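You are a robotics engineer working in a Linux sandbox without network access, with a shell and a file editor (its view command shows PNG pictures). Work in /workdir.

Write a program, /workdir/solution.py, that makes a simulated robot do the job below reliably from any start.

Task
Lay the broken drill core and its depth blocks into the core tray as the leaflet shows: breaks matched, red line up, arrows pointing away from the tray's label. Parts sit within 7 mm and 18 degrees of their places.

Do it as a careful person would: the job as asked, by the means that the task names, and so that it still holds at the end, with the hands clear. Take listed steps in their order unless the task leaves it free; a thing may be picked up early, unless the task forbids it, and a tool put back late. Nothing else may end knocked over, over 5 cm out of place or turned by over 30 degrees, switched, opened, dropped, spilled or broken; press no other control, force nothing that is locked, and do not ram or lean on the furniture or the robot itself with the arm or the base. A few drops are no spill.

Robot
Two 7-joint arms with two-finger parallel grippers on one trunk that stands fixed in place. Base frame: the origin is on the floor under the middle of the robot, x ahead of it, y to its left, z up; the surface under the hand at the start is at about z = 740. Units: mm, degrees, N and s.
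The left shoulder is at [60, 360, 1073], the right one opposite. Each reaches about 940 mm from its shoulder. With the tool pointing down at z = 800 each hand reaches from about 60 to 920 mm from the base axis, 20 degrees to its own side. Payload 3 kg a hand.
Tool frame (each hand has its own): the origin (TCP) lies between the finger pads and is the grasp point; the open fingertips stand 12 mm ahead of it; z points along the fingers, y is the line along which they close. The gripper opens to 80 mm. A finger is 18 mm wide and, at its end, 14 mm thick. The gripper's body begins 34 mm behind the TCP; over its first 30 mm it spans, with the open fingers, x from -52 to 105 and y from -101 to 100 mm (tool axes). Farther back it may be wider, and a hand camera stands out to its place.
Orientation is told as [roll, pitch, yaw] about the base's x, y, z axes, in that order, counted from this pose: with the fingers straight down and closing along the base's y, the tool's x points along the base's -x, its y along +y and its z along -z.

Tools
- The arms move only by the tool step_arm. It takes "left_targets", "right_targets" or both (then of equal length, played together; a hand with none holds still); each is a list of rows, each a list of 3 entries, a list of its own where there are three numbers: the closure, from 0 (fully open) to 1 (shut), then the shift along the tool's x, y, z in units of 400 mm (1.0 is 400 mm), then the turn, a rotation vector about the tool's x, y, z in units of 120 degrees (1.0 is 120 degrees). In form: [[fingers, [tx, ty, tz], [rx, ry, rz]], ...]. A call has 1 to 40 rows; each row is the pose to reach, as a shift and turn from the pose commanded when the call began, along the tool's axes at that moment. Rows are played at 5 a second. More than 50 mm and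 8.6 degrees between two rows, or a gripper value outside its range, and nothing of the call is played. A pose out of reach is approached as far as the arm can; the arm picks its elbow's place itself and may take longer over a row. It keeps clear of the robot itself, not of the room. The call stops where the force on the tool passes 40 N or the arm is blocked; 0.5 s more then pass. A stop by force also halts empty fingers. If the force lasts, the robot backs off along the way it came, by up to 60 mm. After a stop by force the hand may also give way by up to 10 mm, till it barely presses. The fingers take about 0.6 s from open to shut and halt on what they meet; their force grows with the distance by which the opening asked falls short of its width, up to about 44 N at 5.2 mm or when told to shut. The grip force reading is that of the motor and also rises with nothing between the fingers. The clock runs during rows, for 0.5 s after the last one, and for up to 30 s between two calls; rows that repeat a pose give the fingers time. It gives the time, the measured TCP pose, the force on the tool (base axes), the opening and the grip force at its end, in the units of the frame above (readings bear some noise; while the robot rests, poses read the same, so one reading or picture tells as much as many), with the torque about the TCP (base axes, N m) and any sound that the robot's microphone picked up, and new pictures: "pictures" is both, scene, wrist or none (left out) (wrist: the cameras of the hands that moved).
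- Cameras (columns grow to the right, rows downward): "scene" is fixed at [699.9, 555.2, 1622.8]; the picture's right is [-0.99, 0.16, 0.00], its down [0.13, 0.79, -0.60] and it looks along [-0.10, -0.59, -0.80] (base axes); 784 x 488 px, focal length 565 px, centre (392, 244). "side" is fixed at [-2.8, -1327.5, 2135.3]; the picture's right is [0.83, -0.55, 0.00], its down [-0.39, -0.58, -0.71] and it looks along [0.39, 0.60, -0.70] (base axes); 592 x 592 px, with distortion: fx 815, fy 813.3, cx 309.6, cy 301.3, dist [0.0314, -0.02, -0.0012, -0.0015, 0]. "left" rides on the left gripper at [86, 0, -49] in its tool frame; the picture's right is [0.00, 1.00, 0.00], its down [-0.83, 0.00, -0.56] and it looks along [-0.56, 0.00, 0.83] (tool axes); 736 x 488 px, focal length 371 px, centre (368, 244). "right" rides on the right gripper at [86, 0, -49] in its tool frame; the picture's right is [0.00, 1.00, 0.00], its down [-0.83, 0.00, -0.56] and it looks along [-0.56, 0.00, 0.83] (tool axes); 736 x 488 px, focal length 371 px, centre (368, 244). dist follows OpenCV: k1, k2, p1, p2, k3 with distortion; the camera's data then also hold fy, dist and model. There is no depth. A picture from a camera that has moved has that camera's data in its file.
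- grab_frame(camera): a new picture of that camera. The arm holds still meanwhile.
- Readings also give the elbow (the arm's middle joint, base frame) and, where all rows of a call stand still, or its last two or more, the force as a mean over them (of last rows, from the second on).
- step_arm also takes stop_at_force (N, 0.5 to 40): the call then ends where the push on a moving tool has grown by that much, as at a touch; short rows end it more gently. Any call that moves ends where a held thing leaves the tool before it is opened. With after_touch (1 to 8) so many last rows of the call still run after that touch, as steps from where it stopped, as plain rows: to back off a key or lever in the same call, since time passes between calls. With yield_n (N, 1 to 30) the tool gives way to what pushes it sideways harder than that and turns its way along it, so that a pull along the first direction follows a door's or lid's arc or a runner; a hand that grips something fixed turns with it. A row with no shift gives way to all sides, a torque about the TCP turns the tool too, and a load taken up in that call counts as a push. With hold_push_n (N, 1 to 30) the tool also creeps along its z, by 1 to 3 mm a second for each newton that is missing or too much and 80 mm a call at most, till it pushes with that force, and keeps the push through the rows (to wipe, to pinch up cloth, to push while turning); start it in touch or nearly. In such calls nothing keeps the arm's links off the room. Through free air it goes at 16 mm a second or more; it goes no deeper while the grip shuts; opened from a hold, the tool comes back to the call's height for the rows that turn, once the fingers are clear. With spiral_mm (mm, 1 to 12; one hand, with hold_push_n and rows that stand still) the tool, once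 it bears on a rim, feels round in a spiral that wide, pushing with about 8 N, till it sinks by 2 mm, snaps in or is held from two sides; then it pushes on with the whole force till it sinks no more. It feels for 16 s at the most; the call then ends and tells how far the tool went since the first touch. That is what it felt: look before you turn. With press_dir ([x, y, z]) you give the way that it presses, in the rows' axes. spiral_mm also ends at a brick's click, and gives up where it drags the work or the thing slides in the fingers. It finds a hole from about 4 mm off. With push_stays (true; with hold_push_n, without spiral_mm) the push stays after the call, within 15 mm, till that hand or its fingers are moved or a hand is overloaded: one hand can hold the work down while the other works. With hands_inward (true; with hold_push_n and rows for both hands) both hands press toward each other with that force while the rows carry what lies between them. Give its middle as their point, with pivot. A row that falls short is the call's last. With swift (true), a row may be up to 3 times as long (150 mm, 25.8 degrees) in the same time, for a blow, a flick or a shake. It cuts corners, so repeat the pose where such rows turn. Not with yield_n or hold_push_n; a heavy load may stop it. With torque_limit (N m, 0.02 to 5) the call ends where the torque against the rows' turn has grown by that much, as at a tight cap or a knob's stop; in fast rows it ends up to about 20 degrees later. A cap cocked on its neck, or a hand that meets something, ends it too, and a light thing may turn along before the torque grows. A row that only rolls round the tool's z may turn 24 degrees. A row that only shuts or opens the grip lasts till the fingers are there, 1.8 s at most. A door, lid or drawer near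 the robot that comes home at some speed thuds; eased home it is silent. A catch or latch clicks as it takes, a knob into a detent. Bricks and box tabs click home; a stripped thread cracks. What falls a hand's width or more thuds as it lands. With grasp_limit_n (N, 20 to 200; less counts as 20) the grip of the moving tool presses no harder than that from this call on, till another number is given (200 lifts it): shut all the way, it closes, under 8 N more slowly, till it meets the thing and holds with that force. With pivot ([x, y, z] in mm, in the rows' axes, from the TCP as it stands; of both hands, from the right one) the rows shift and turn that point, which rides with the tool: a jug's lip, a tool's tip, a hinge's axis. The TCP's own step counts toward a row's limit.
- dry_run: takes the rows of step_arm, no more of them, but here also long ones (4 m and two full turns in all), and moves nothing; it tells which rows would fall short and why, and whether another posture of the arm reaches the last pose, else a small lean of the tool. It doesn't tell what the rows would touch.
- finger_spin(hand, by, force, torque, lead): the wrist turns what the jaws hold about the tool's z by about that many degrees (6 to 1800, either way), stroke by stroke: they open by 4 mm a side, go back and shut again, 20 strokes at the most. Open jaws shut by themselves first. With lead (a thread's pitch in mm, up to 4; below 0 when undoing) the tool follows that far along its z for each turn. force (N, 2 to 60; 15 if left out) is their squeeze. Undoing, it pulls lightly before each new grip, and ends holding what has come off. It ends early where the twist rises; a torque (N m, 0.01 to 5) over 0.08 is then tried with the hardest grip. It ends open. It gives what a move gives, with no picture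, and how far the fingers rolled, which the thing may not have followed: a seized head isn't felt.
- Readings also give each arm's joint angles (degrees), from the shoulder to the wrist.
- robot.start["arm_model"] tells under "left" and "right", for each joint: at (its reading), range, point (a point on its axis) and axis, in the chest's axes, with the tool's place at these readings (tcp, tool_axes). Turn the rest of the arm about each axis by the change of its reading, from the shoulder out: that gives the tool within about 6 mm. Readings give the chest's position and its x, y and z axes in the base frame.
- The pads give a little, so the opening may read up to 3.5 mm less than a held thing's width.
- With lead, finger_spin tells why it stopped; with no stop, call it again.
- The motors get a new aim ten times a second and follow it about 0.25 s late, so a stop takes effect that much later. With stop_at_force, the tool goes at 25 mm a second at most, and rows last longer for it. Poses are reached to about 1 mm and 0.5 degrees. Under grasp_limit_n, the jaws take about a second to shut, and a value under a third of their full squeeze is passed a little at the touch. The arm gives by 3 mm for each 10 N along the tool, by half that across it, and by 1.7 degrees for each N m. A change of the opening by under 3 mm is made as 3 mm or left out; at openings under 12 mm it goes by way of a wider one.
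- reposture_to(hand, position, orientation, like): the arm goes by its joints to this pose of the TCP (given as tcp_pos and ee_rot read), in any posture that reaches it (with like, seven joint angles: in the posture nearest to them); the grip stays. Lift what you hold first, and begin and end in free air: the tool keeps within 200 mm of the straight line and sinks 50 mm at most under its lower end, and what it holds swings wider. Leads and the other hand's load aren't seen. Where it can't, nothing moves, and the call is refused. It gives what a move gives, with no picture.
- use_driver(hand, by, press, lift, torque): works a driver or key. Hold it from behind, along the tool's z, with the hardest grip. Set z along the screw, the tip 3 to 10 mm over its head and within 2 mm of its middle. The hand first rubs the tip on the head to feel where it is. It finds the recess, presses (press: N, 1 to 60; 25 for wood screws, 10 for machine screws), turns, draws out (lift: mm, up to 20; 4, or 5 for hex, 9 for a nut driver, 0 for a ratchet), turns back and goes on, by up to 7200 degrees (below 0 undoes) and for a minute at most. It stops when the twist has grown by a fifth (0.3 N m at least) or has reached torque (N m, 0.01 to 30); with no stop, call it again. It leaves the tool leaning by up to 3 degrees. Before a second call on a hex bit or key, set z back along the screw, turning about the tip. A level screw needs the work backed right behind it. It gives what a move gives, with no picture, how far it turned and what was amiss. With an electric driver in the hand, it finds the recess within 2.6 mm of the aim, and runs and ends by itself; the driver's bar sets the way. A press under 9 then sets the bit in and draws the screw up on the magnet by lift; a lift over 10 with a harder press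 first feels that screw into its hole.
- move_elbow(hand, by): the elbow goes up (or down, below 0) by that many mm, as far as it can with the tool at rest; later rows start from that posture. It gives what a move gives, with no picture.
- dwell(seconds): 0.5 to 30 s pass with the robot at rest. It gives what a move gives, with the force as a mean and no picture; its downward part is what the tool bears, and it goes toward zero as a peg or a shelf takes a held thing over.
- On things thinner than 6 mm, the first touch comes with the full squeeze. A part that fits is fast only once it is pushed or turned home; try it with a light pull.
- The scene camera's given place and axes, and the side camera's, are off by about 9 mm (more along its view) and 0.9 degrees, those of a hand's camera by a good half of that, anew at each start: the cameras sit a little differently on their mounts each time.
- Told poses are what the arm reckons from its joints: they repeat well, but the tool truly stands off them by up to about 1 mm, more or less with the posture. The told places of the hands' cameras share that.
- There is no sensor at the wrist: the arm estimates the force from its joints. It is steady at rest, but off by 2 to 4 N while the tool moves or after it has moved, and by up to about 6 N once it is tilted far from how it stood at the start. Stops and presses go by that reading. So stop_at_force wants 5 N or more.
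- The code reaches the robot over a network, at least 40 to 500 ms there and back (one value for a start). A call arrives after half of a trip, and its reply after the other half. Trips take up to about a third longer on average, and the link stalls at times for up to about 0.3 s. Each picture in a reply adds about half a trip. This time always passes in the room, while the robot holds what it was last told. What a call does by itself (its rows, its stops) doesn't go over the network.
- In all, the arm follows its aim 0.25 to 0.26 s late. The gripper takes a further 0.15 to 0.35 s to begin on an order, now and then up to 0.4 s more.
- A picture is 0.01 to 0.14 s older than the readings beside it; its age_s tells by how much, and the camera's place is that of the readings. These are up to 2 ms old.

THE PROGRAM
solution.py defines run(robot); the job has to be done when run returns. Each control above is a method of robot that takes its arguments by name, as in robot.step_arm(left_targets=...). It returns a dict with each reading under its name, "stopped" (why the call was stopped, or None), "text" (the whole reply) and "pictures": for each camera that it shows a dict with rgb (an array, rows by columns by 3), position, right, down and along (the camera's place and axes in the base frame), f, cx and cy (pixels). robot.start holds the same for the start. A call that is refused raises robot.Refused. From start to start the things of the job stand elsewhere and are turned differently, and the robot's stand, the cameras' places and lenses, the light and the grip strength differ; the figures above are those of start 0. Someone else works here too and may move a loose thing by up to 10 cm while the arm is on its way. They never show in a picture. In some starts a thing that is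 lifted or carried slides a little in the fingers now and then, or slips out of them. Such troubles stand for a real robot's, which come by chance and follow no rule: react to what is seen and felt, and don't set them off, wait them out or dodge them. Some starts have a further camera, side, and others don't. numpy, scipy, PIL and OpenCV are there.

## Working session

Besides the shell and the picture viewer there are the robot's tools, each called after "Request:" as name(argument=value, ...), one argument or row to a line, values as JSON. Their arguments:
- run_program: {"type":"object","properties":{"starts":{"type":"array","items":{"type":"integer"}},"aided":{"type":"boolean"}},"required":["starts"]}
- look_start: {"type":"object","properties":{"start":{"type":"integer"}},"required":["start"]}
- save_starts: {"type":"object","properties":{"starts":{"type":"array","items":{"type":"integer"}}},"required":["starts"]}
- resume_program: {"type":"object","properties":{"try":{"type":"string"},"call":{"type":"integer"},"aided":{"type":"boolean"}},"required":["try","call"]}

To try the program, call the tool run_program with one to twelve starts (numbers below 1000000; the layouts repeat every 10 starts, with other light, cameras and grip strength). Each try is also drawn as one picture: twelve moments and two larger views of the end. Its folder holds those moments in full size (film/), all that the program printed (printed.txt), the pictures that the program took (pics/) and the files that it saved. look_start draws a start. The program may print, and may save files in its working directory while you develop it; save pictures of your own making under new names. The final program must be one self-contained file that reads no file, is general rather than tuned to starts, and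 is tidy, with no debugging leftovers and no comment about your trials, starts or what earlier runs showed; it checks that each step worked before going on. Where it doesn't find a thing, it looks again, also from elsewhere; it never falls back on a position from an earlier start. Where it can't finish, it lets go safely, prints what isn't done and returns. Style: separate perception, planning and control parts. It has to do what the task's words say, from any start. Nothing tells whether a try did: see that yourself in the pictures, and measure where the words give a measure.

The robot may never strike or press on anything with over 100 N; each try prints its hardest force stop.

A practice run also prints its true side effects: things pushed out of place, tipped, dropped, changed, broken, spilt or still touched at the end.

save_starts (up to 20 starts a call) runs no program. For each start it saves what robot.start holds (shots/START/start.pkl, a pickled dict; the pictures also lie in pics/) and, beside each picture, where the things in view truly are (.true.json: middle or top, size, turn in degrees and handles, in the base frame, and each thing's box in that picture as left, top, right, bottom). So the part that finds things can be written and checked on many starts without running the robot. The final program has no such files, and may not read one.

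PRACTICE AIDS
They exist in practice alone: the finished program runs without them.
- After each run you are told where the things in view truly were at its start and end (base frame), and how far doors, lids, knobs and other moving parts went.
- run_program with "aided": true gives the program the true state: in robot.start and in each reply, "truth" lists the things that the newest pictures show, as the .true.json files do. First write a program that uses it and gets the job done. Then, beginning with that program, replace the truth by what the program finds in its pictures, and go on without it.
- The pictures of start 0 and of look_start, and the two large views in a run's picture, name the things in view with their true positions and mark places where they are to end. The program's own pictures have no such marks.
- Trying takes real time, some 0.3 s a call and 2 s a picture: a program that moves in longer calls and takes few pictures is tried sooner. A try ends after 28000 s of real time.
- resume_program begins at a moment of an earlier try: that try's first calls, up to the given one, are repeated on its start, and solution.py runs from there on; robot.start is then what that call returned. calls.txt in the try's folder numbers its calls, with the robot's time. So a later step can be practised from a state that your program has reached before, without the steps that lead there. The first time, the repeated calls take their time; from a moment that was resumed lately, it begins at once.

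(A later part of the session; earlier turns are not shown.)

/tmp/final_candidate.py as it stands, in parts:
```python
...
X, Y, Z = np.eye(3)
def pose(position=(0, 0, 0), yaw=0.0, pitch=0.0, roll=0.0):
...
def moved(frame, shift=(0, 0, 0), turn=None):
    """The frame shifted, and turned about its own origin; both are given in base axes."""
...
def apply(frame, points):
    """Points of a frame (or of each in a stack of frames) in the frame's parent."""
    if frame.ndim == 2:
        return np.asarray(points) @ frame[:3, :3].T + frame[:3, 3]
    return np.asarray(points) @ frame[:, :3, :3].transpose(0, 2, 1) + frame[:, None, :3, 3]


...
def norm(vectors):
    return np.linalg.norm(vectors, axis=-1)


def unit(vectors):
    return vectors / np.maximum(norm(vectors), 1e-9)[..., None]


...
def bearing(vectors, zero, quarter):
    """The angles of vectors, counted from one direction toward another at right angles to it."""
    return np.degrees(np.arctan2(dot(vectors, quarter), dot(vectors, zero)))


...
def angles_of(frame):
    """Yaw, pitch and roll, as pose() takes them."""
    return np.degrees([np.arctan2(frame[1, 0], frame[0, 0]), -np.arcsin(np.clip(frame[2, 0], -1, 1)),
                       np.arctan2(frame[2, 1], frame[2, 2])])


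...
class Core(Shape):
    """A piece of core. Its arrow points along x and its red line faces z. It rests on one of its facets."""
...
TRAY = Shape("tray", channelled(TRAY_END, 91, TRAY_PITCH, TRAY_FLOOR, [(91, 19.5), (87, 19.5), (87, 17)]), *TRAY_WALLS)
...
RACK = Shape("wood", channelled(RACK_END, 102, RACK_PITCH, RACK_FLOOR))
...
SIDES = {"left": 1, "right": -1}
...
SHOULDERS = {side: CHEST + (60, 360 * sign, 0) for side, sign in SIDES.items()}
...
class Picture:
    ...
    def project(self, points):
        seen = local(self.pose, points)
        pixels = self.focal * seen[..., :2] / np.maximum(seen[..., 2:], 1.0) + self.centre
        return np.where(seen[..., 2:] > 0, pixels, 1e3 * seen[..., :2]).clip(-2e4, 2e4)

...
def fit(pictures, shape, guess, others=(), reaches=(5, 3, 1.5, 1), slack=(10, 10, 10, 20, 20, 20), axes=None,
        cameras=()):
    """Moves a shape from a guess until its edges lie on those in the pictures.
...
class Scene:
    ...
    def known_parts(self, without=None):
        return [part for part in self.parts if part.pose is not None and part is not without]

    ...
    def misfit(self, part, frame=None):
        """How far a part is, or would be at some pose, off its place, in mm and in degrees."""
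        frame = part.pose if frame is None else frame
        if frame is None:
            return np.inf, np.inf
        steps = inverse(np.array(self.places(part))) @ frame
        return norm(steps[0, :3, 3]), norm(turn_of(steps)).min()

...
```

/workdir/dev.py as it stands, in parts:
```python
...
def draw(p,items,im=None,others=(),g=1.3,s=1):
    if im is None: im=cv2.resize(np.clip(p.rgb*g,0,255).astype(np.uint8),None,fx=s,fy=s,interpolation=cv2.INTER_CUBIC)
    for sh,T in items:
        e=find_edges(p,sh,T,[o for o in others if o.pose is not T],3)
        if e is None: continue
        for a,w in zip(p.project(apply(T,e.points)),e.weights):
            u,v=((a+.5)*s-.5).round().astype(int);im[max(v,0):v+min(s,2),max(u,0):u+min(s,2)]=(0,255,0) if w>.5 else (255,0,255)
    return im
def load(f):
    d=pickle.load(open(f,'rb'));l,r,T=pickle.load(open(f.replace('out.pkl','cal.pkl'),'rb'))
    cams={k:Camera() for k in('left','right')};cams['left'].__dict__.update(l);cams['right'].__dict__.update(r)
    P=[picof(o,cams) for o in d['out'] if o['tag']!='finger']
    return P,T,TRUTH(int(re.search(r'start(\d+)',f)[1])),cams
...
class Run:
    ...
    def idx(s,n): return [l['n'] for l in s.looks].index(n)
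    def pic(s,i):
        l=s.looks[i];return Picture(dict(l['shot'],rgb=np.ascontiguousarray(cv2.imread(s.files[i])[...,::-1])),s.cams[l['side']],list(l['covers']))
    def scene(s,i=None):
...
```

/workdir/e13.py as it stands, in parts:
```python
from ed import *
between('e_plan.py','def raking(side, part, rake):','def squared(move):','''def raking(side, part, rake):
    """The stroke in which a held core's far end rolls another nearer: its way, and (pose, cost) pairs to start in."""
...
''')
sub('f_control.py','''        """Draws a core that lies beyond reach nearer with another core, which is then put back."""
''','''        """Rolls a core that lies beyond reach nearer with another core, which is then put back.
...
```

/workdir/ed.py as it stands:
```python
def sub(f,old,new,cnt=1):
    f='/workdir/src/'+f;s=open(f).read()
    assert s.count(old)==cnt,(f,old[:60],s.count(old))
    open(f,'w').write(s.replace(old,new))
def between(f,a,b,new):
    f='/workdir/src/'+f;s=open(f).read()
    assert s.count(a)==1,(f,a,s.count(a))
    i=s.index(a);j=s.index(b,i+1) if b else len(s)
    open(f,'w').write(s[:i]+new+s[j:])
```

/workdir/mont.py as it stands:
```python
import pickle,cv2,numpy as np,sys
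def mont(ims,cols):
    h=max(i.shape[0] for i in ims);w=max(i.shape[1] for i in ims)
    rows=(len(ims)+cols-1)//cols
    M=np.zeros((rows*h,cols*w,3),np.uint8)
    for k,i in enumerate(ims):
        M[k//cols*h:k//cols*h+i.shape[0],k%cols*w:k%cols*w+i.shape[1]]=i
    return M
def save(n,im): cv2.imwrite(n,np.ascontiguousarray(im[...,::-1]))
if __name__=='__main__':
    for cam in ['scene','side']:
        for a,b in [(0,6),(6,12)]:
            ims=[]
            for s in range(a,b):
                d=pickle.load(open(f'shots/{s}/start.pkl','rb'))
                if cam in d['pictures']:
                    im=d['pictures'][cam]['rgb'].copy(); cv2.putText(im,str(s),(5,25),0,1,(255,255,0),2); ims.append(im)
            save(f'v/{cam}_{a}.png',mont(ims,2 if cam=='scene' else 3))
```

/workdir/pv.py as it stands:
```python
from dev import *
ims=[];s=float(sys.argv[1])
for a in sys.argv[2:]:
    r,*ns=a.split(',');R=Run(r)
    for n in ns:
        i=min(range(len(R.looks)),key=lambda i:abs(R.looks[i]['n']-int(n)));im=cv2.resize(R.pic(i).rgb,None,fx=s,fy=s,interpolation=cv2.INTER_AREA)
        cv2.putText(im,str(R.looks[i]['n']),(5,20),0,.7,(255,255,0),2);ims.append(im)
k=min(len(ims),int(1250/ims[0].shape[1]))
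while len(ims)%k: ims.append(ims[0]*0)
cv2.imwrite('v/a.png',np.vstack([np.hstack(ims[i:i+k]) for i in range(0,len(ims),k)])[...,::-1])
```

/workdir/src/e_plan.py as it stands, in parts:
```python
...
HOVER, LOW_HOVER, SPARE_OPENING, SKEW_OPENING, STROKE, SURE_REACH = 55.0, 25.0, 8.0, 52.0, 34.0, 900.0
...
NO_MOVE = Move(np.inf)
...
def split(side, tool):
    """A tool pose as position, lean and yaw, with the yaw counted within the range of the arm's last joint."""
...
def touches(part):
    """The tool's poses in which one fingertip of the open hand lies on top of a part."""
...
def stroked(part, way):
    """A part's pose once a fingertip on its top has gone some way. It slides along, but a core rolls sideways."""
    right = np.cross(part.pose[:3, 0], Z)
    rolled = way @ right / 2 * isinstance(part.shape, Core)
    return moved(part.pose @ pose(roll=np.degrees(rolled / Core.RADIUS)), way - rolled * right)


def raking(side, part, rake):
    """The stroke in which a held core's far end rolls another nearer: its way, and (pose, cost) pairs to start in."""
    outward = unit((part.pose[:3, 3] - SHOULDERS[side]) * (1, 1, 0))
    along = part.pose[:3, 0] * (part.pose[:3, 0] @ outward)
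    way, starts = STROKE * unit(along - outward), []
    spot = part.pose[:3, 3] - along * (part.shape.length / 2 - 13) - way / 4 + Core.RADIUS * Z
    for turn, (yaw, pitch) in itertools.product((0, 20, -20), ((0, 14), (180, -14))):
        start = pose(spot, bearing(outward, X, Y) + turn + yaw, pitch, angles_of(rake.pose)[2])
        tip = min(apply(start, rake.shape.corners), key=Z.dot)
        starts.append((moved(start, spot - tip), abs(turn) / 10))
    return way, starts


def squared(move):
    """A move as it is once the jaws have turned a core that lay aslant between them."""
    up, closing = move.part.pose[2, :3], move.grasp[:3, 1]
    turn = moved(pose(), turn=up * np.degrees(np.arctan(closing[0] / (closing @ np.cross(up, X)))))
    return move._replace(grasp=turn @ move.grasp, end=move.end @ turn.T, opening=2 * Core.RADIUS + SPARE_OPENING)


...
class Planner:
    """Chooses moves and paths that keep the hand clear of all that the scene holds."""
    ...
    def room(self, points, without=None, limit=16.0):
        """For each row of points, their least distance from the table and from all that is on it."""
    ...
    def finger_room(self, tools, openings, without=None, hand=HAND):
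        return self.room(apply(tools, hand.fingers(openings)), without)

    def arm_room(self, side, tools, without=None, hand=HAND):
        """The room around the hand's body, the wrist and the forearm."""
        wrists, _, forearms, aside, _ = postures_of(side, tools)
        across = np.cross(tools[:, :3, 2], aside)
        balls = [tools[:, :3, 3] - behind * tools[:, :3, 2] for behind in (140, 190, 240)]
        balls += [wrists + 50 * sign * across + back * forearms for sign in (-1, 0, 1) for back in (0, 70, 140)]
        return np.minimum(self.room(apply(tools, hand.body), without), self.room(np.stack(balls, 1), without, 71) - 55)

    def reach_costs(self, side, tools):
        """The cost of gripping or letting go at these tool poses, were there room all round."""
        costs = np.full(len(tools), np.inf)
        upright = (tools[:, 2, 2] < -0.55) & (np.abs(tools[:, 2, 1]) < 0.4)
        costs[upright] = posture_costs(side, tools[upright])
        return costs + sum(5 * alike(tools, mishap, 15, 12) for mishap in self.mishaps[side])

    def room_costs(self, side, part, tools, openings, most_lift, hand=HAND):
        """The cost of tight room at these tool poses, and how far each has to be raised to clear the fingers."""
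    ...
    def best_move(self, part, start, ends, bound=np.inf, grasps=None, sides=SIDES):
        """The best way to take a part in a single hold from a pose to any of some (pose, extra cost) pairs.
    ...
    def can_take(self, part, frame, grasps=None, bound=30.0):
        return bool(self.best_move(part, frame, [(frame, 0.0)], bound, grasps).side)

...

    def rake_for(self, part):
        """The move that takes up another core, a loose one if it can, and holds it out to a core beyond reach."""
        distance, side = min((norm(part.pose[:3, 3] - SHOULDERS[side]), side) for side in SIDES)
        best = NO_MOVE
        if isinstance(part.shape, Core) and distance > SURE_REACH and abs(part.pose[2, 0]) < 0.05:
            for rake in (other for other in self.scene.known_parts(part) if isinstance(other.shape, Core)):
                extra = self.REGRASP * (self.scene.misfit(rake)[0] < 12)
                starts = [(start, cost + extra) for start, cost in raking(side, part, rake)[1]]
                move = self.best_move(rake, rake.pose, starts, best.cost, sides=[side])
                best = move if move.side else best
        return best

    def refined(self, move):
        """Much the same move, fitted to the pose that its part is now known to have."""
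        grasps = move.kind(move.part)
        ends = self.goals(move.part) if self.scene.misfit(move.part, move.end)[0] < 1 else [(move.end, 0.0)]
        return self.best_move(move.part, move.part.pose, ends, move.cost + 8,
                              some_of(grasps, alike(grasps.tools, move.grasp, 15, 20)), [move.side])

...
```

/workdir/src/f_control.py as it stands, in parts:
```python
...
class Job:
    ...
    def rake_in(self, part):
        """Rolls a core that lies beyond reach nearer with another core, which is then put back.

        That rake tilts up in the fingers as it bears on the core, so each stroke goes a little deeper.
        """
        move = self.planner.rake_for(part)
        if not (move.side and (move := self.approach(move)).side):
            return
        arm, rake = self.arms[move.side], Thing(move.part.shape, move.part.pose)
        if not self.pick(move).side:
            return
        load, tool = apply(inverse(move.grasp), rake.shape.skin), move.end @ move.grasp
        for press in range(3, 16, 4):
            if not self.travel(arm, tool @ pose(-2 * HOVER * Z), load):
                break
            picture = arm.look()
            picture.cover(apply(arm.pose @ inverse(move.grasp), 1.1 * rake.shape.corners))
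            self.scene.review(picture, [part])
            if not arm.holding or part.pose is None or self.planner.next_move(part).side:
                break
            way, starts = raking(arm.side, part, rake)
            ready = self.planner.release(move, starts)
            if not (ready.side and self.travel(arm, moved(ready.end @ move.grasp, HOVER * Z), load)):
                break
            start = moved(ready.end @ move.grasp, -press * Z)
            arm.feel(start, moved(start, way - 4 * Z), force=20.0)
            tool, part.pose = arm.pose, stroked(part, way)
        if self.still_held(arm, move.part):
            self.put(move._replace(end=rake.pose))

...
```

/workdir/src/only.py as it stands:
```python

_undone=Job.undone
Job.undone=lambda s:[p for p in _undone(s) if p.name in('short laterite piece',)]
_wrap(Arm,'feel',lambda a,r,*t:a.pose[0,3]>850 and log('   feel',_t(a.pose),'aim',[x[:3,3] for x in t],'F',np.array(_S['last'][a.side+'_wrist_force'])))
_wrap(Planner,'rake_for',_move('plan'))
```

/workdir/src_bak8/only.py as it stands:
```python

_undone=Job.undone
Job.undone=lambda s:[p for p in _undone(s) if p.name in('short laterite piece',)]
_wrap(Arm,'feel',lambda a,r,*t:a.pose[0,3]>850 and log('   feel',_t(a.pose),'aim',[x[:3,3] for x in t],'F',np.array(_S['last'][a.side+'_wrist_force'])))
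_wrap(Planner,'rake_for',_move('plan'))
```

View /workdir/v/a.png

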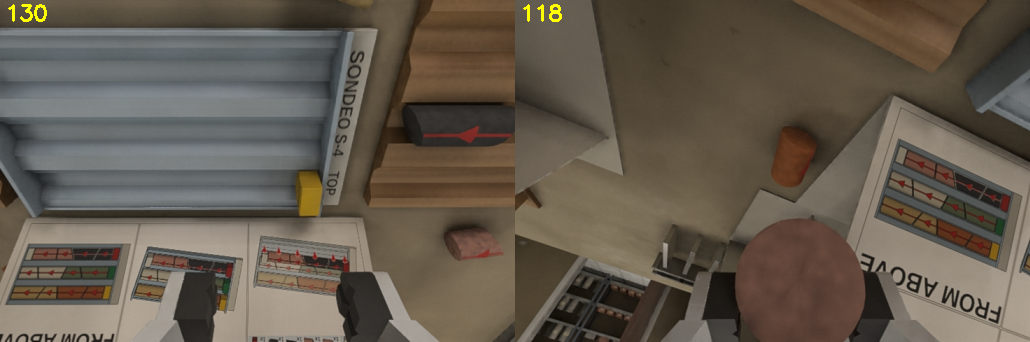

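```bash
cd /workdir && cat > e14.py <<'E'
from ed import *
between('e_plan.py','def raking(side, part, rake):','def squared(move):','')
between('e_plan.py','    def rake_for(self, part):','    def refined(self, move):','''    def raking(self, side, part, rake):
        """The stroke by which a held core's far end rolls another nearer: its way, and (pose, cost) pairs to start in.

        There are no such pairs where the part has no room to roll, or would only roll past the arm.
        """
        outward = unit((part.pose[:3, 3] - SHOULDERS[side]) * (1, 1, 0))
        along = part.pose[:3, 0] * (part.pose[:3, 0] @ outward)
        way, starts = STROKE * unit(along - outward), []
        ahead = apply(stroked(part, 2 * way)[None], part.shape.skin)
        if norm(along - outward) > 0.1 and self.room(ahead + 4 * Z, part) > 2:
            spot = part.pose[:3, 3] - along * (part.shape.length / 2 - 13) - way / 4 + Core.RADIUS * Z
            for turn, (yaw, pitch) in itertools.product((0, 20, -20), ((0, 14), (180, -14))):
                start = pose(spot, bearing(outward, X, Y) + turn + yaw, pitch, angles_of(rake.pose)[2])
                tip = min(apply(start, rake.shape.corners), key=Z.dot)
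                starts.append((moved(start, spot - tip), abs(turn) / 10))
        return way, starts

    def rake_for(self, part):
        """The move that takes up another core, a loose one if it can, and holds it out to a core beyond reach."""
        distance, side = min((norm(part.pose[:3, 3] - SHOULDERS[side]), side) for side in SIDES)
        best = NO_MOVE
        if isinstance(part.shape, Core) and distance > SURE_REACH and abs(part.pose[2, 0]) < 0.05:
            for rake in (other for other in self.scene.known_parts(part) if isinstance(other.shape, Core)):
                extra = self.REGRASP * (self.scene.misfit(rake)[0] < 12)
                starts = [(start, cost + extra) for start, cost in self.raking(side, part, rake)[1]]
                move = self.best_move(rake, rake.pose, starts, best.cost, sides=[side])
                best = move if move.side else best
        return best

''')
sub('f_control.py','way, starts = raking(arm.side, part, rake)','way, starts = self.planner.raking(arm.side, part, rake)')
E
python e14.py; awk 'length>120' src/[a-z]_*.py
cat > t64.py <<'E'
from dev import *
R=Run('044')
for n in (54,58,63,68,90):
    i=R.idx(n);S=R.scene(i+1);P=Planner(S);p=S.parts[1]
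    print(n,p.pose[:3,3],angles_of(p.pose),norm((p.pose[:3,3]-SHOULDERS['right'])[:2]))
    g=touches(p)
    c=g.costs+P.reach_costs('right',p.pose@g.tools);k=np.flatnonzero(np.isfinite(c));print('  reach',len(k))
    if len(k):
        T=p.pose@g.tools[k]
        print('  fing',P.finger_room(T,g.openings[k],p).max(),'arm',P.arm_room('right',T,p).max(),P.room_costs('right',p,T,g.openings[k],0)[0].min())
    way=STROKE*p.pose[:3,0]
    for count in range(1,4):
        end=stroked(p,count*way)
        print('  ',count,P.room(apply(end[None], p.shape.skin) + 4 * Z, p),P.can_take(p,end))
    print('  rake starts',len(P.raking('right',p,S.parts[2])[1]))
E
python t64.py
```

```text
54 [ 986.88 -451.44  757.69] [-171.2    -0.   -107.52] 931.3833451234646
  reach 4
  fing 6.755174096523547 arm -6.917612312826047 inf
   1 [4.4] False
   2 [4.4] True
   3 [-1.08] True
  rake starts 6
58 [ 983.68 -434.74  757.69] [-171.33   -0.    -52.57] 926.703504870766
  reach 18
  fing 16.0 arm 0.27416053112871486 inf
   1 [4.12] False
   2 [4.13] True
   3 [-1.95] True
  rake starts 0
63 [ 981.   -417.96  757.66] [-170.9    -0.01   -0.76] 922.8234584011833
  reach 31
  fing 6.740201298538068 arm 1.2182920274144076 inf
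   1 [3.94] False
   2 [3.95] True
   3 [-2.38] True
  rake starts 0
68 [ 978.39 -401.36  757.7 ] [-170.92   -0.01   54.  ] 919.3222633007044
  reach 57
  fing -1.4303712062192062 arm 2.572332218645812 inf
   1 [3.89] False
   2 [4.08] False
   3 [0.44] True
  rake starts 0
90 [ 979.83 -400.38  757.66] [-169.13   -0.     54.93] 920.7139066705695
  reach 44
  fing -1.7005857575413188 arm 2.064657495147497 inf
   1 [3.16] False
   2 [4.01] False
   3 [0.84] True
  rake starts 0
```

```bash
cd /workdir && grep -n "def find_leaflet" -A40 src/c_find.py; python - <<'E'
import pickle,glob,numpy as np
for f in sorted(glob.glob('/workdir/runs/0[1-4]*/state.pkl')):
    try: d=pickle.load(open(f,'rb'))['survey']
    except Exception as e: continue
    if d and d.get('leaflet'): print(f.split('/')[-2],np.round(d['leaflet'][0]),end='; ')
E
```

```text
238:def find_leaflet(pictures, tray):
239-    """The leaflet's stand: the sloping plane beyond the tray on which all pictures agree about the print; or None."""
240-    def plane(step):
241-        return pose(tray[:3, 3] + (step[0], 0, 80), step[1] - 90, 0, LEAFLET_SLOPE)
242-
243-    def accord(step):
244-        points, details = apply(plane(step), patch), []
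245-        for picture, grey in zip(pictures, greys):
246-            pixels = picture.project(points)
247-            slopes = cv2.Sobel(cv2.GaussianBlur(sample(grey, pixels), (0, 0), 1.5), -1, 0, 1)
248-            details.append(np.tanh(4.5 * slopes) * cv2.erode(sample(picture.open, pixels), np.ones((7, 7))))
249-        return np.square(sum(details)).sum() / (np.square(details).sum() + 1e-6)
250-
251-    patch = grid(np.arange(-150, 150, 3), np.arange(-60, 60, 3), [0])[:, :, 0]
252-    greys = [cv2.GaussianBlur(picture.colours()[..., 2], (0, 0), 1.5) for picture in pictures]
253-    steps = grid(np.arange(130, 290, 4), np.arange(-20, 21, 4)).reshape(-1, 2)
254-    accords = [accord(step) for step in steps]
255-    if max(accords) < 1.5 * np.median(accords):
256-        return None
257-    frame = plane(max(steps[np.argmax(accords)] + grid(*[np.arange(-3, 4)] * 2).reshape(-1, 2), key=accord))
258-    frame = frame @ pose((0, (tray[2, 3] - frame[2, 3]) / frame[2, 1], 0))
259-    along = np.arange(-450, 450, 2)
260-    runs = ndimage.label(vacant(pictures, apply(frame, grid(along, np.arange(24, 120, 3), [0]))).mean((1, 2)) < 0.6)[0]
261-    along = along[runs == runs[len(runs) // 2]]
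262-    return Thing(leaflet_stand(along[[0, -1]]), frame @ pose(roll=-LEAFLET_SLOPE))
011_start4 [-202.  222.]; 012_start1 [-202.  222.]; 012_start4 [-202.  224.]; 012_start9 [-202.  222.]; 014_start10 [-202.  222.]; 014_start12 [-202.  224.]; 014_start13 [-202.  224.]; 015_start11 [-202.  222.]; 015_start15 [-202.  222.]; 015_start16 [-202.  222.]; 015_start17 [-204.  222.]; 015_start18 [-202.  222.]; 015_start19 [-202.  222.]; 016_start21 [-202.  222.]; 016_start23 [-202.  222.]; 016_start25 [-202.  224.]; 016_start9 [-202.  222.]; 017_start1 [-202.  222.]; 017_start19 [-202.  224.]; 017_start5 [-202.  222.]; 017_start9 [-202.  222.]; 018_start31 [-202.  226.]; 018_start34 [-202.  222.]; 018_start35 [-202.  222.]; 018_start38 [-202.  222.]; 018_start39 [-202.  224.]; 019_start30 [-202.  222.]; 019_start32 [-202.  224.]; 019_start33 [-202.  222.]; 019_start36 [-202.  222.]; 019_start37 [-202.  224.]; 019_start41 [-202.  222.]; 020_start42 [-202.  224.]; 020_start44 [-202.  224.]; 020_start46 [-202.  224.]; 020_start47 [-202.  222.]; 021_start50 [-202.  224.]; 021_start51 [-202.  222.]; 021_start52 [-202.  222.]; 021_start53 [-202.  222.]; 021_start54 [-202.  222.]; 022_start25 [-202.  222.]; 022_start36 [-202.  222.]; 022_start41 [-204.  222.]; 022_start52 [-202.  222.]; 022_start54 [-202.  224.]; 023_start54 [-202.  224.]; 023_start55 [-202.  222.]; 023_start56 [-202.  224.]; 023_start57 [-202.  222.]; 023_start58 [-202.  222.]; 023_start59 [-202.  222.]; 024_start60 [-202.  228.]; 024_start61 [-202.  222.]; 024_start62 [-202.  224.]; 024_start63 [-202.  224.]; 024_start64 [-202.  226.]; 024_start65 [-202.  224.]; 025_start66 [-202.  222.]; 025_start67 [-202.  222.]; 025_start68 [-202.  222.]; 025_start69 [-202.  224.]; 025_start70 [-204.  224.]; 025_start71 [-202.  222.];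 026_start70 [-204.  224.]; 027_start70 [-204.  224.]; 028_start70 [-202.  224.]; 028_start72 [-202.  224.]; 028_start73 [-202.  222.]; 028_start74 [-204.  224.]; 028_start75 [-202.  224.]; 028_start79 [-202.  222.]; 029_start79 [-202.  222.]; 030_start79 [-202.  222.]; 031_start79 [-202.  222.]; 032_start79 [-202.  222.]; 033_start76 [-202.  222.]; 033_start77 [-204.  224.]; 033_start78 [-202.  222.]; 033_start79 [-202.  222.]; 033_start80 [-202.  222.]; 033_start89 [-202.  226.]; 039_start91 [-202.  222.]; 040_start91 [-202.  222.]; 041_start33 [-202.  222.]; 044_start33 [-202.  222.]; 
```

```bash
cd /workdir && python - <<'E'
from ed import *
sub('e_plan.py','stroked(part, 2 * way)[None]','stroked(part, 1.5 * way)[None]')
sub('only.py',"('short laterite piece',)","('short sandstone piece',)")
E
python mkres.py 039 78 src/only.py
```

```text
2101 solution.py
```

Request:
resume_program(
  try="039_start91",
  call=221,
)

```text
start 91: the program ran to its end; ended at 1199 s after 269 calls; force stops 0; side effects: none; picture: runs/045_start91/film.png
truly, at the start (base frame, mm): yellow depth block middle [581.0, -92.0, 760.0], turned -27.0 degrees; short laterite piece middle [682.0, -300.0, 766.0], turned -90.0 degrees; long laterite piece middle [905.0, 194.0, 758.0], turned 165.0 degrees; short sandstone piece middle [919.0, 297.0, 758.0], turned 98.0 degrees; long sandstone piece middle [588.0, -395.0, 758.0], turned 87.0 degrees; green depth block middle [600.0, 8.0, 760.0], turned -39.0 degrees; long marl piece middle [692.0, 319.0, 766.0], turned -90.0 degrees; short marl piece middle [818.0, -439.0, 766.0], turned -90.0 degrees; long limestone piece middle [618.0, -528.0, 758.0], turned -16.0 degrees; short limestone piece middle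 [604.0, 266.0, 758.0], turned -61.0 degrees; red depth block middle [593.0, -254.0, 760.0], turned 81.0 degrees; short basalt piece middle [926.0, -366.0, 758.0], turned 81.0 degrees; long basalt piece middle [760.0, 204.0, 766.0], turned -90.0 degrees; short granite piece middle [689.0, 435.0, 758.0], turned -160.0 degrees; long granite piece middle [818.0, -305.0, 766.0], turned -90.0 degrees; white depth block middle [601.0, 103.0, 760.0], turned -24.0 degrees
truly, at the end (base frame, mm): yellow depth block middle [822.0, 83.0, 765.0], turned 90.0 degrees; short laterite piece middle [823.0, 39.0, 763.0], turned -90.0 degrees; long laterite piece middle [823.0, -26.0, 763.0], turned -89.0 degrees; short sandstone piece middle [869.0, 235.0, 758.0], turned 91.0 degrees; long sandstone piece middle [588.0, -395.0, 758.0], turned 87.0 degrees; green depth block middle [600.0, 8.0, 760.0], turned -39.0 degrees; long marl piece middle [680.0, 323.0, 766.0], turned -90.0 degrees; short marl piece middle [818.0, -439.0, 766.0], turned -90.0 degrees; long limestone piece middle [618.0, -528.0, 758.0], turned -16.0 degrees; short limestone piece middle [604.0, 266.0, 758.0], turned -61.0 degrees; red depth block middle [593.0, -254.0, 760.0], turned 81.0 degrees; short basalt piece middle [926.0, -366.0, 758.0], turned 81.0 degrees; long basalt piece middle [749.0, 208.0, 766.0], turned -89.0 degrees; short granite piece middle [689.0, 435.0, 758.0], turned -160.0 degrees; long granite piece middle [818.0, -305.0, 766.0], turned -90.0 degrees; white depth block middle [601.0, 103.0, 760.0], turned -24.0 degrees
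Not done: the short sandstone piece is not at its place in the tray.
```

```bash
cd /workdir && grep -v SEARCHED runs/045_start91/log.txt | grep -E "sandstone|feel|plan|grip|LOST|short |refined" | sed 's/  */ /g; s/array//g; s/ piece//; s/scores.*//' | cut -c1-170 | head -70; python pv.py .55 045,$(grep "measure short sandstone" runs/045_start91/log.txt | tail -1 | awk '{print $1}')
```

```text
 0 0 LAY short sandstone [991.9 282.5 758.5][ 144. -0. -109.6]
 0 0 plan NO MOVE
 0 0 plan long marl left 16.1 squar open 44 lift 0.0 REST [952.7 298.6 804.1][-4.8 14. -1.5] 1.9s
 2 539 refined long marl left 10.1 squar open 44 lift 0.0 REST [952.7 298.6 804.1][-4.8 14. -1.5] 0.0s
 4 546 grip l 0 gap 35.6 [692.3 334.7 778.7] yaw 90 tilt 50 lean 0 F [ 0.5 -0.9 1.4]
 9 560 measure short sandstone [992.5 283.5 758.5][ 142.3 0. -106.2] 
 9 560 plan NO MOVE
 11 569 feel [922.6 276.8 810. ] yaw 176 tilt 36 lean 0 aim [([943.4, 302.9, 813.6]), ([922.6, 276. , 809.6])] F [-0.5 0.1 0.2]
 13 572 measure short sandstone [989. 277.2 758.4][ 142.6 0. -124.7] 
 13 572 plan NO MOVE
 16 583 feel [919.1 269.4 806.3] yaw 175 tilt 36 lean -0 aim [([939.8, 297. , 809.6]), ([919.2, 270. , 805.6])] F [-0.1 -0.2 1. ]
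 18 586 measure short sandstone [995.4 286. 758.5][143.7 -0. -92.2] 
 18 586 plan NO MOVE
 21 598 feel [925.7 277.8 802.6] yaw 175 tilt 36 lean -0 aim [([945.9, 305.3, 805.6]), ([925.8, 277.9, 801.6])] F [ 0.5 -0.6 3. ]
 23 600 measure short sandstone [986. 272.4 758.5][ 142.8 -0. -141.2] 
 23 600 plan NO MOVE
 26 612 feel [915.8 265.8 797.4] yaw 175 tilt 36 lean -0 aim [([936.7, 292.5, 801.6]), ([916.2, 265.4, 797.6])] F [ 1.2 -1.4 -0.1]
 35 637 grip l 44 gap 43.9 [692.6 331.2 777.7] yaw 90 tilt 31 lean -1 F [ 0.9 0.1 -0.1]
 47 665 measure short laterite PLACE [-0. 1.1 -0.1][0.5 0. 1.3] 
 49 670 measure short sandstone [978.8 262.6 758.4][143.7 -0.2 179.8] 
 49 670 plan short sandstone left 49.0 touch open 80 lift 3.3 REST [955.6 279.7 758.4][143.7 -0.2 179.8] 0.9s
 51 676 measure short sandstone [978.7 262.8 758.4][142.7 -0.2 156.8] 
 51 676 plan short sandstone left 49.3 touch open 80 lift 3.7 REST [955.7 280.4 758.4][142.7 -0.2 156.8] 0.8s
 53 680 measure short sandstone [979.6 262.1 758.5][ 142.4 -0. -178.8] 
 53 680 plan short sandstone left 48.4 touch open 80 lift 0.3 REST [956.7 279.7 758.5][ 142.4 -0. -178.8] 0.8s
 55 682 measure short sandstone [979.6 262.1 758.5][ 142.7 -0. -178.7] 
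 55 682 refined short sandstone left 14.5 touch open 80 lift 0.5 REST [956.7 279.7 758.5][ 142.4 -0. -178.8] 0.1s
 57 689 short left [933.2 246.6 778.2] yaw 112 tilt 44 lean -19 aim [932.3 246.6 774.4] yaw 113 tilt 43 lean -18 q [ 5. 81. 6. 43. 40. 21. 91.]
 57 689 feel [933.2 246.6 778.2] yaw 112 tilt 44 lean -19 aim [([921.3, 238.1, 821.2]), ([932.3, 246.6, 784.4]), ([932.3, 246.6, 774.4])] F [ 0.3 -0.6 7.9]
 59 694 feel [906.4 265.7 776.6] yaw 113 tilt 43 lean -18 aim [([933.2, 246.6, 775.2]), ([906.3, 267.3, 775.2])] F [ 3.9 -4. 9.9]
 61 698 short left [891.3 256.4 823.8] yaw 113 tilt 43 lean -18 aim [893.2 255.5 829. ] yaw 113 tilt 43 lean -18 q [-0. 62. 12. 71. 47. 13. 80.]
 62 698 measure short sandstone [972.1 257.9 758.5][137.2 -0. 163.5] 
 62 698 plan short sandstone left 43.5 touch open 80 lift 0.0 REST [950.9 277.5 758.5][137.2 -0. 163.5] 0.8s
 65 709 measure short sandstone [971.4 259.5 758.5][137.1 0. 163.9] 
 65 709 refined short sandstone left 9.2 touch open 80 lift 0.0 REST [950.9 277.5 758.5][137.2 -0. 163.5] 0.1s
 67 715 short left [930.1 300.7 778.5] yaw -123 tilt 35 lean 18 aim [929.6 301.2 774.2] yaw -123 tilt 35 lean 18 q [ 0. 79. 9. 44. -42. 29. -97.]
 67 715 feel [930.1 300.7 778.5] yaw -123 tilt 35 lean 18 aim [([919.4, 310.7, 821. ]), ([929.6, 301.2, 784.2]), ([929.6, 301.2, 774.2])] F [-1.9 0.5 7.1]
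 69 720 feel [903.3 323.7 772.6] yaw -123 tilt 35 lean 18 aim [([930.1, 300.7, 775.5]), ([904.5, 323.1, 775.5])] F [ 3.4 -0.4 4.7]
 71 722 measure short sandstone [961. 257.9 758.4][129.8 0.2 145.1] 
 71 722 plan short sandstone left 23.1 touch open 80 lift 0.0 REST [942.4 280.1 758.4][129.8 0.2 145.1] 0.9s
 73 725 measure short sandstone [961.1 258. 758.4][130. 0. 145.5] 
 75 732 short left [929.2 300.7 777.9] yaw -129 tilt 35 lean 19 aim [928.1 300.2 774.2] yaw -130 tilt 35 lean 18 q [ -2. 78. 12. 47. -42. 25. -104.]
 75 732 feel [929.2 300.7 777.9] yaw -129 tilt 35 lean 19 aim [([919.1, 310.9, 821. ]), ([928.1, 300.2, 784.2]), ([928.1, 300.2, 774.2])] F [-0.5 0.9 8. ]
 77 737 short left [907.6 325.3 779.5] yaw -129 tilt 36 lean 20 aim [907.3 326.7 774.9] yaw -129 tilt 35 lean 19 q [ -5. 71. 10. 61. -45. 17. -100.]
 77 737 feel [907.6 325.3 779.5] yaw -129 tilt 36 lean 20 aim [([929.2, 300.7, 774.9]), ([907.3, 326.7, 774.9])] F [-1.2 -1.6 12.8]
 79 740 short left [895.8 339.4 823.1] yaw -130 tilt 35 lean 18 aim [895.8 339.5 831.3] yaw -129 tilt 36 lean 20 q [ -7. 62. 10. 70. -45. 18. -100.]
 80 740 measure short sandstone None 
 80 740 LOST short sandstone None 
 84 750 LOST long basalt None 
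 89 760 measure short limestone [606. 263.5 758.5][-61.1 0. 0. ] 
 89 760 measure short granite [686.3 434.2 758.5][-160.3 0. 0.1] 
 97 782 measure short laterite PLACE [ 0.9 0.4 -0.1][ 0.4 0. -1.6] 
109 815 measure short marl [ 818.8 -441.7 766.5][-90. 0. -1.] 
109 815 measure short basalt [ 926. -369.4 758.5][81.6 -0. -2.3] 
111 819 measure long sandstone [ 589.1 -390.2 758.5][86.6 0. -0.1] 
111 819 LAY short sandstone None
127 855 measure short limestone [606. 263.5 758.5][-61.1 -0. 0.3] 
127 855 measure short granite [686.3 434.2 758.5][-160.2 0. 0.2] 
132 868 measure short laterite PLACE [ 1.1 -0.3 -0.1][ 0.5 0. -1.6] 
136 878 measure short marl [ 818.1 -441.2 766.5][-90.1 0. -1.2] 
136 878 measure short basalt [ 925.3 -369. 758.5][81.5 -0. -2.4] 
138 882 measure long sandstone [ 589. -390.4 758.5][86.6 0. 0.1] 
147 905 measure short laterite PLACE [-0.3 1.5 -0.1][-0.2 0. 2.8] 
147 905 LAY short sandstone None
160 932 measure short limestone [605.9 263.4 758.5][-61.2 -0. 0.2] 
160 932 measure short granite [686.3 434.2 758.5][-160.3 0. 0.3] 
164 944 measure short laterite PLACE [ 1.2 -0.5 -0.1][ 0.3 0.1 -2.2] 
168 953 measure short marl [ 818.1 -441.2 766.5][-90. 0. -0.9] 
168 953 measure short basalt [ 925.3 -369. 758.5][81.6 -0. -2.2] 
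170 957 measure long sandstone [ 589.2 -390.4 758.5][86.5 0. -0. ] 
```

View /workdir/v/a.png

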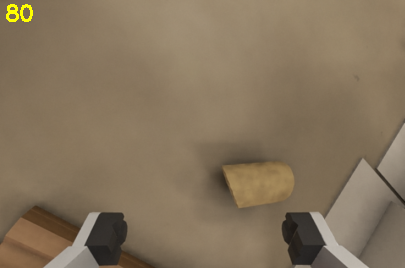

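```bash
cd /workdir && sed -n '/^ 26 /,/^ 97 /p' runs/045_start91/log.txt | grep -v SEARCHED | grep -v -E "feel|sandstone" | sed 's/  */ /g; s/array//g; s/ piece//' | cut -c1-190; python - <<'E'
import pickle
d=pickle.load(open('/workdir/runs/045_start91/state.pkl','rb'));print([l['n'] for l in d['looks']][:40])
E
python pv.py .5 045,2,37,49,71,80,82,84,87,89
```

```text
 31 627 hold [-0.8 -0. 4.4][ -0.5 -19.2 -0.6] 
 31 627 tray True [765.3 -59.7 740.5][-90. -0. 0.1]
 35 637 grip l 44 gap 43.9 [692.6 331.2 777.7] yaw 90 tilt 31 lean -1 F [ 0.9 0.1 -0.1]
 37 639 measure long marl [692.9 323.2 766.5][-90.6 -0. 0.8] scores [8.1 8.1 8.4]
 37 639 INSPECT
 42 652 tray True [765.2 -59.9 740.5][-90. -0. 0.1]
 47 665 tray True [765.5 -59.2 740.5][-90.1 -0. 0.1]
 47 665 measure yellow depth block PLACE [ 0.2 1. -0.1][-3.7 -0. 0.1] scores [7.3 7.4 9.3]
 47 665 measure short laterite PLACE [-0. 1.1 -0.1][0.5 0. 1.3] scores [ 8.8 9. 11.3]
 47 665 measure long laterite PLACE [-1.8 1.1 -0.1][0.4 0. 2.8] scores [ 8. 8. 10.]
 57 689 short left [933.2 246.6 778.2] yaw 112 tilt 44 lean -19 aim [932.3 246.6 774.4] yaw 113 tilt 43 lean -18 q [ 5. 81. 6. 43. 40. 21. 91.]
 61 698 short left [891.3 256.4 823.8] yaw 113 tilt 43 lean -18 aim [893.2 255.5 829. ] yaw 113 tilt 43 lean -18 q [-0. 62. 12. 71. 47. 13. 80.]
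 67 715 short left [930.1 300.7 778.5] yaw -123 tilt 35 lean 18 aim [929.6 301.2 774.2] yaw -123 tilt 35 lean 18 q [ 0. 79. 9. 44. -42. 29. -97.]
 75 732 short left [929.2 300.7 777.9] yaw -129 tilt 35 lean 19 aim [928.1 300.2 774.2] yaw -130 tilt 35 lean 18 q [ -2. 78. 12. 47. -42. 25. -104.]
 77 737 short left [907.6 325.3 779.5] yaw -129 tilt 36 lean 20 aim [907.3 326.7 774.9] yaw -129 tilt 35 lean 19 q [ -5. 71. 10. 61. -45. 17. -100.]
 79 740 short left [895.8 339.4 823.1] yaw -130 tilt 35 lean 18 aim [895.8 339.5 831.3] yaw -129 tilt 36 lean 20 q [ -7. 62. 10. 70. -45. 18. -100.]
 84 750 LOST long basalt None 
 86 754 FOUND long basalt [748.1 213.2 774.5][-89.5 -0. -0.9] 
 89 760 measure long marl [677.1 328.3 774.5][-89.7 -0. -0.7] scores [8.5 8.5 8.5]
 89 760 measure short limestone [606. 263.5 758.5][-61.1 0. 0. ] scores [10. 10. 10.]
 89 760 measure short granite [686.3 434.2 758.5][-160.3 0. 0.1] scores [10.5 10.5 10.5]
 92 767 measure green depth block [600.4 8.9 760.5][143.3 0. 0. ] scores [6.8 7. 7.3 7.1 5.5 2.2 4.6 4. 7.3]
 92 767 measure white depth block [601.7 103.3 760.5][156.5 -0. 0. ] scores [7.8 7.8 7.8 7.8 5.8 2.4 6. 4.1 7.8]
 97 782 measure yellow depth block PLACE [-0.1 0.8 -0.1][-2.6 -0. 0.1] scores [6.5 6.9 8.7]
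[2, 9, 13, 18, 23, 31, 37, 42, 47, 49, 51, 53, 55, 62, 65, 71, 73, 80, 82, 84, 86, 89, 92, 97, 102, 107, 109, 111, 116, 118, 120, 122, 124, 127, 132, 134, 136, 138, 141, 147]
```

View /workdir/v/a.png

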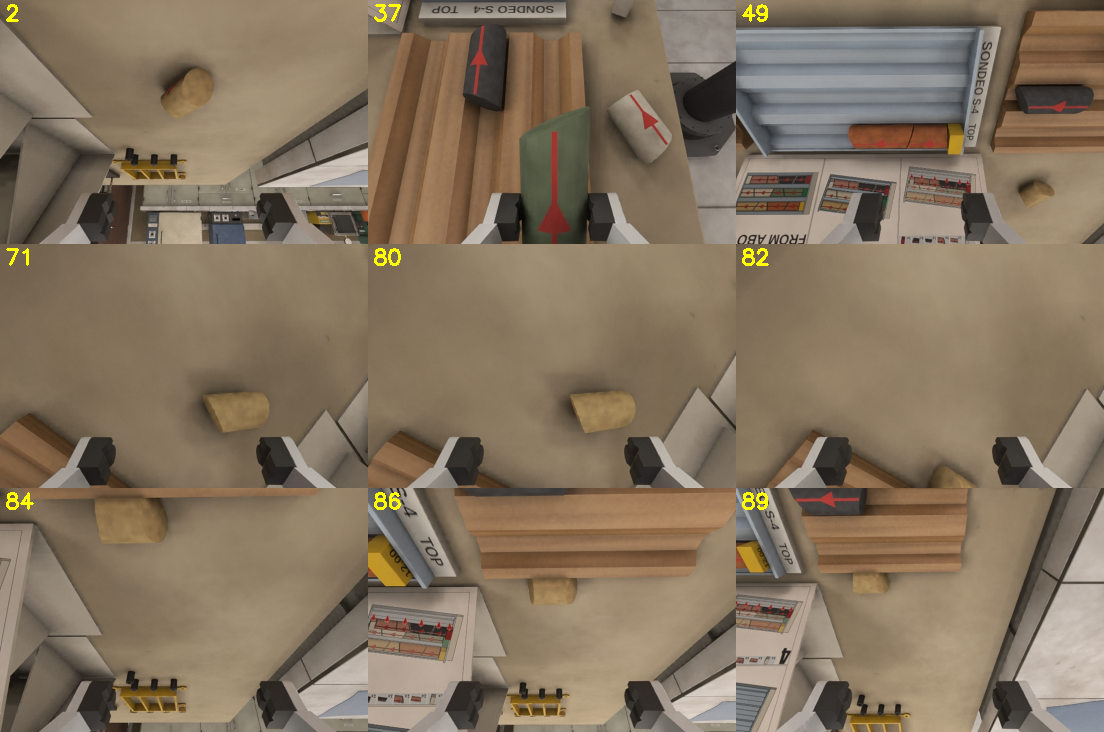

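```bash
cd /workdir && ls runs/045_start91/pics | head -4; cat > t65.py <<'E'
from dev import *
R=Run('045');R.files=R.files[len(R.files)-len(R.looks):]
print(len(R.files),len(R.looks))
ims=[]
for n in (47,49,51,53,55,62,65,71,73,80,82,84,86):
    i=R.idx(n);S=R.scene(i);p=R.pic(i)
    r=max(S.racks,key=lambda r:r.pose[1,3])
    f=fit([p],RACK,r.pose,S.known_parts(),(16,12,7,5,3,2,1.5),(10,10,.3,.05,.05,4))
    print(n,(f.pose-r.pose)[:3,3],angles_of(f.pose)[0]-angles_of(r.pose)[0],f.score,f[2])
E
python t65.py
```

```text
263_left.json
263_left.png
265_left.json
265_left.png
84 84
47 [ 0.14  1.08 -0.02] 0.004008082303897709 0.9648864623662587 148
49 [0. 0. 0.] 0.0 0.0 0
51 [-0.48  0.65 -0.  ] 0.3430876069317179 0.9411764705882353 17
53 [-0.26  0.8   0.  ] 0.22436343675620662 0.9444444444444444 18
55 [-0.24  0.85  0.  ] 0.15697760691594453 0.8333333333333334 18
62 [ 2.72  9.88 -0.  ] -2.537043148671799 0.1262368832235374 39
65 [ 2.37  7.9  -0.  ] 0.12845449619307203 0.13343120019806987 23
71 [ 4.06  6.86 -0.01] 0.29582275823123894 0.26066742721244274 44
73 [ 2.62  7.18 -0.  ] 0.6052279006530625 0.1490384174717797 18
80 [ 1.21  0.01 -0.  ] 0.2347232813462199 0.14368688848193403 23
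82 [-0.15  0.   -0.  ] -0.2663398134524897 0.06893220028856051 34
84 [5.67 3.87 0.02] 1.798574360070873 0.15372905965934675 120
86 [ 1.58  7.26 -0.01] -1.1907059511396056 0.20160001510493722 162
```

```bash
cd /workdir && cat > t66.py <<'E'
from dev import *
R=Run('045');R.files=R.files[len(R.files)-len(R.looks):]
ims=[]
for n in (55,62,65,86):
    i=R.idx(n);S=R.scene(i);p=R.pic(i)
    r=max(S.racks,key=lambda r:r.pose[1,3])
    im=draw(p,[(RACK,r.pose),(TRAY,S.tray.pose),(S.leaflet.shape,S.leaflet.pose)],s=1)
    for a in p.project(apply(r.pose,RACK.corners)): 
        if np.isfinite(a).all() and abs(a).max()<2000: cv2.circle(im,tuple(a.round().astype(int).tolist()),2,(0,255,255),-1)
    ims.append(cv2.resize(im,None,fx=.8,fy=.8));print(n,R.looks[i]['tool'][:3,3],R.looks[i]['shot'].get('age_s'))
cv2.imwrite('v/a.png',np.vstack([np.hstack(ims[:2]),np.hstack(ims[2:])])[...,::-1])
E
python t66.py; ls runs/045_start91/film | head -20; sed -n 275,290p runs/045_start91/calls.txt | cut -c1-200
```

```text
55 [919.1 236.6 830.6] 0.088
62 [891.3 256.4 823.8] 0.104
65 [917.8 311.4 830.5] 0.097
86 [826.  320.6 991.1] 0.085
00_530s.png
01_560s.png
02_623s.png
03_657s.png
04_730s.png
05_774s.png
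06_861s.png
07_910s.png
08_1009s.png
09_1066s.png
10_1184s.png
11_1199s.png
275 682.5 s step_arm
276 682.9 s grab_frame
277 687.6 s step_arm
278 689.2 s step_arm
279 692.3 s step_arm
280 694.0 s step_arm
281 695.8 s step_arm
282 697.5 s step_arm
283 697.8 s grab_frame
284 704.0 s step_arm
285 708.6 s step_arm
286 709.0 s grab_frame
287 713.7 s step_arm
288 715.4 s step_arm
289 718.4 s step_arm
290 720.1 s step_arm
```

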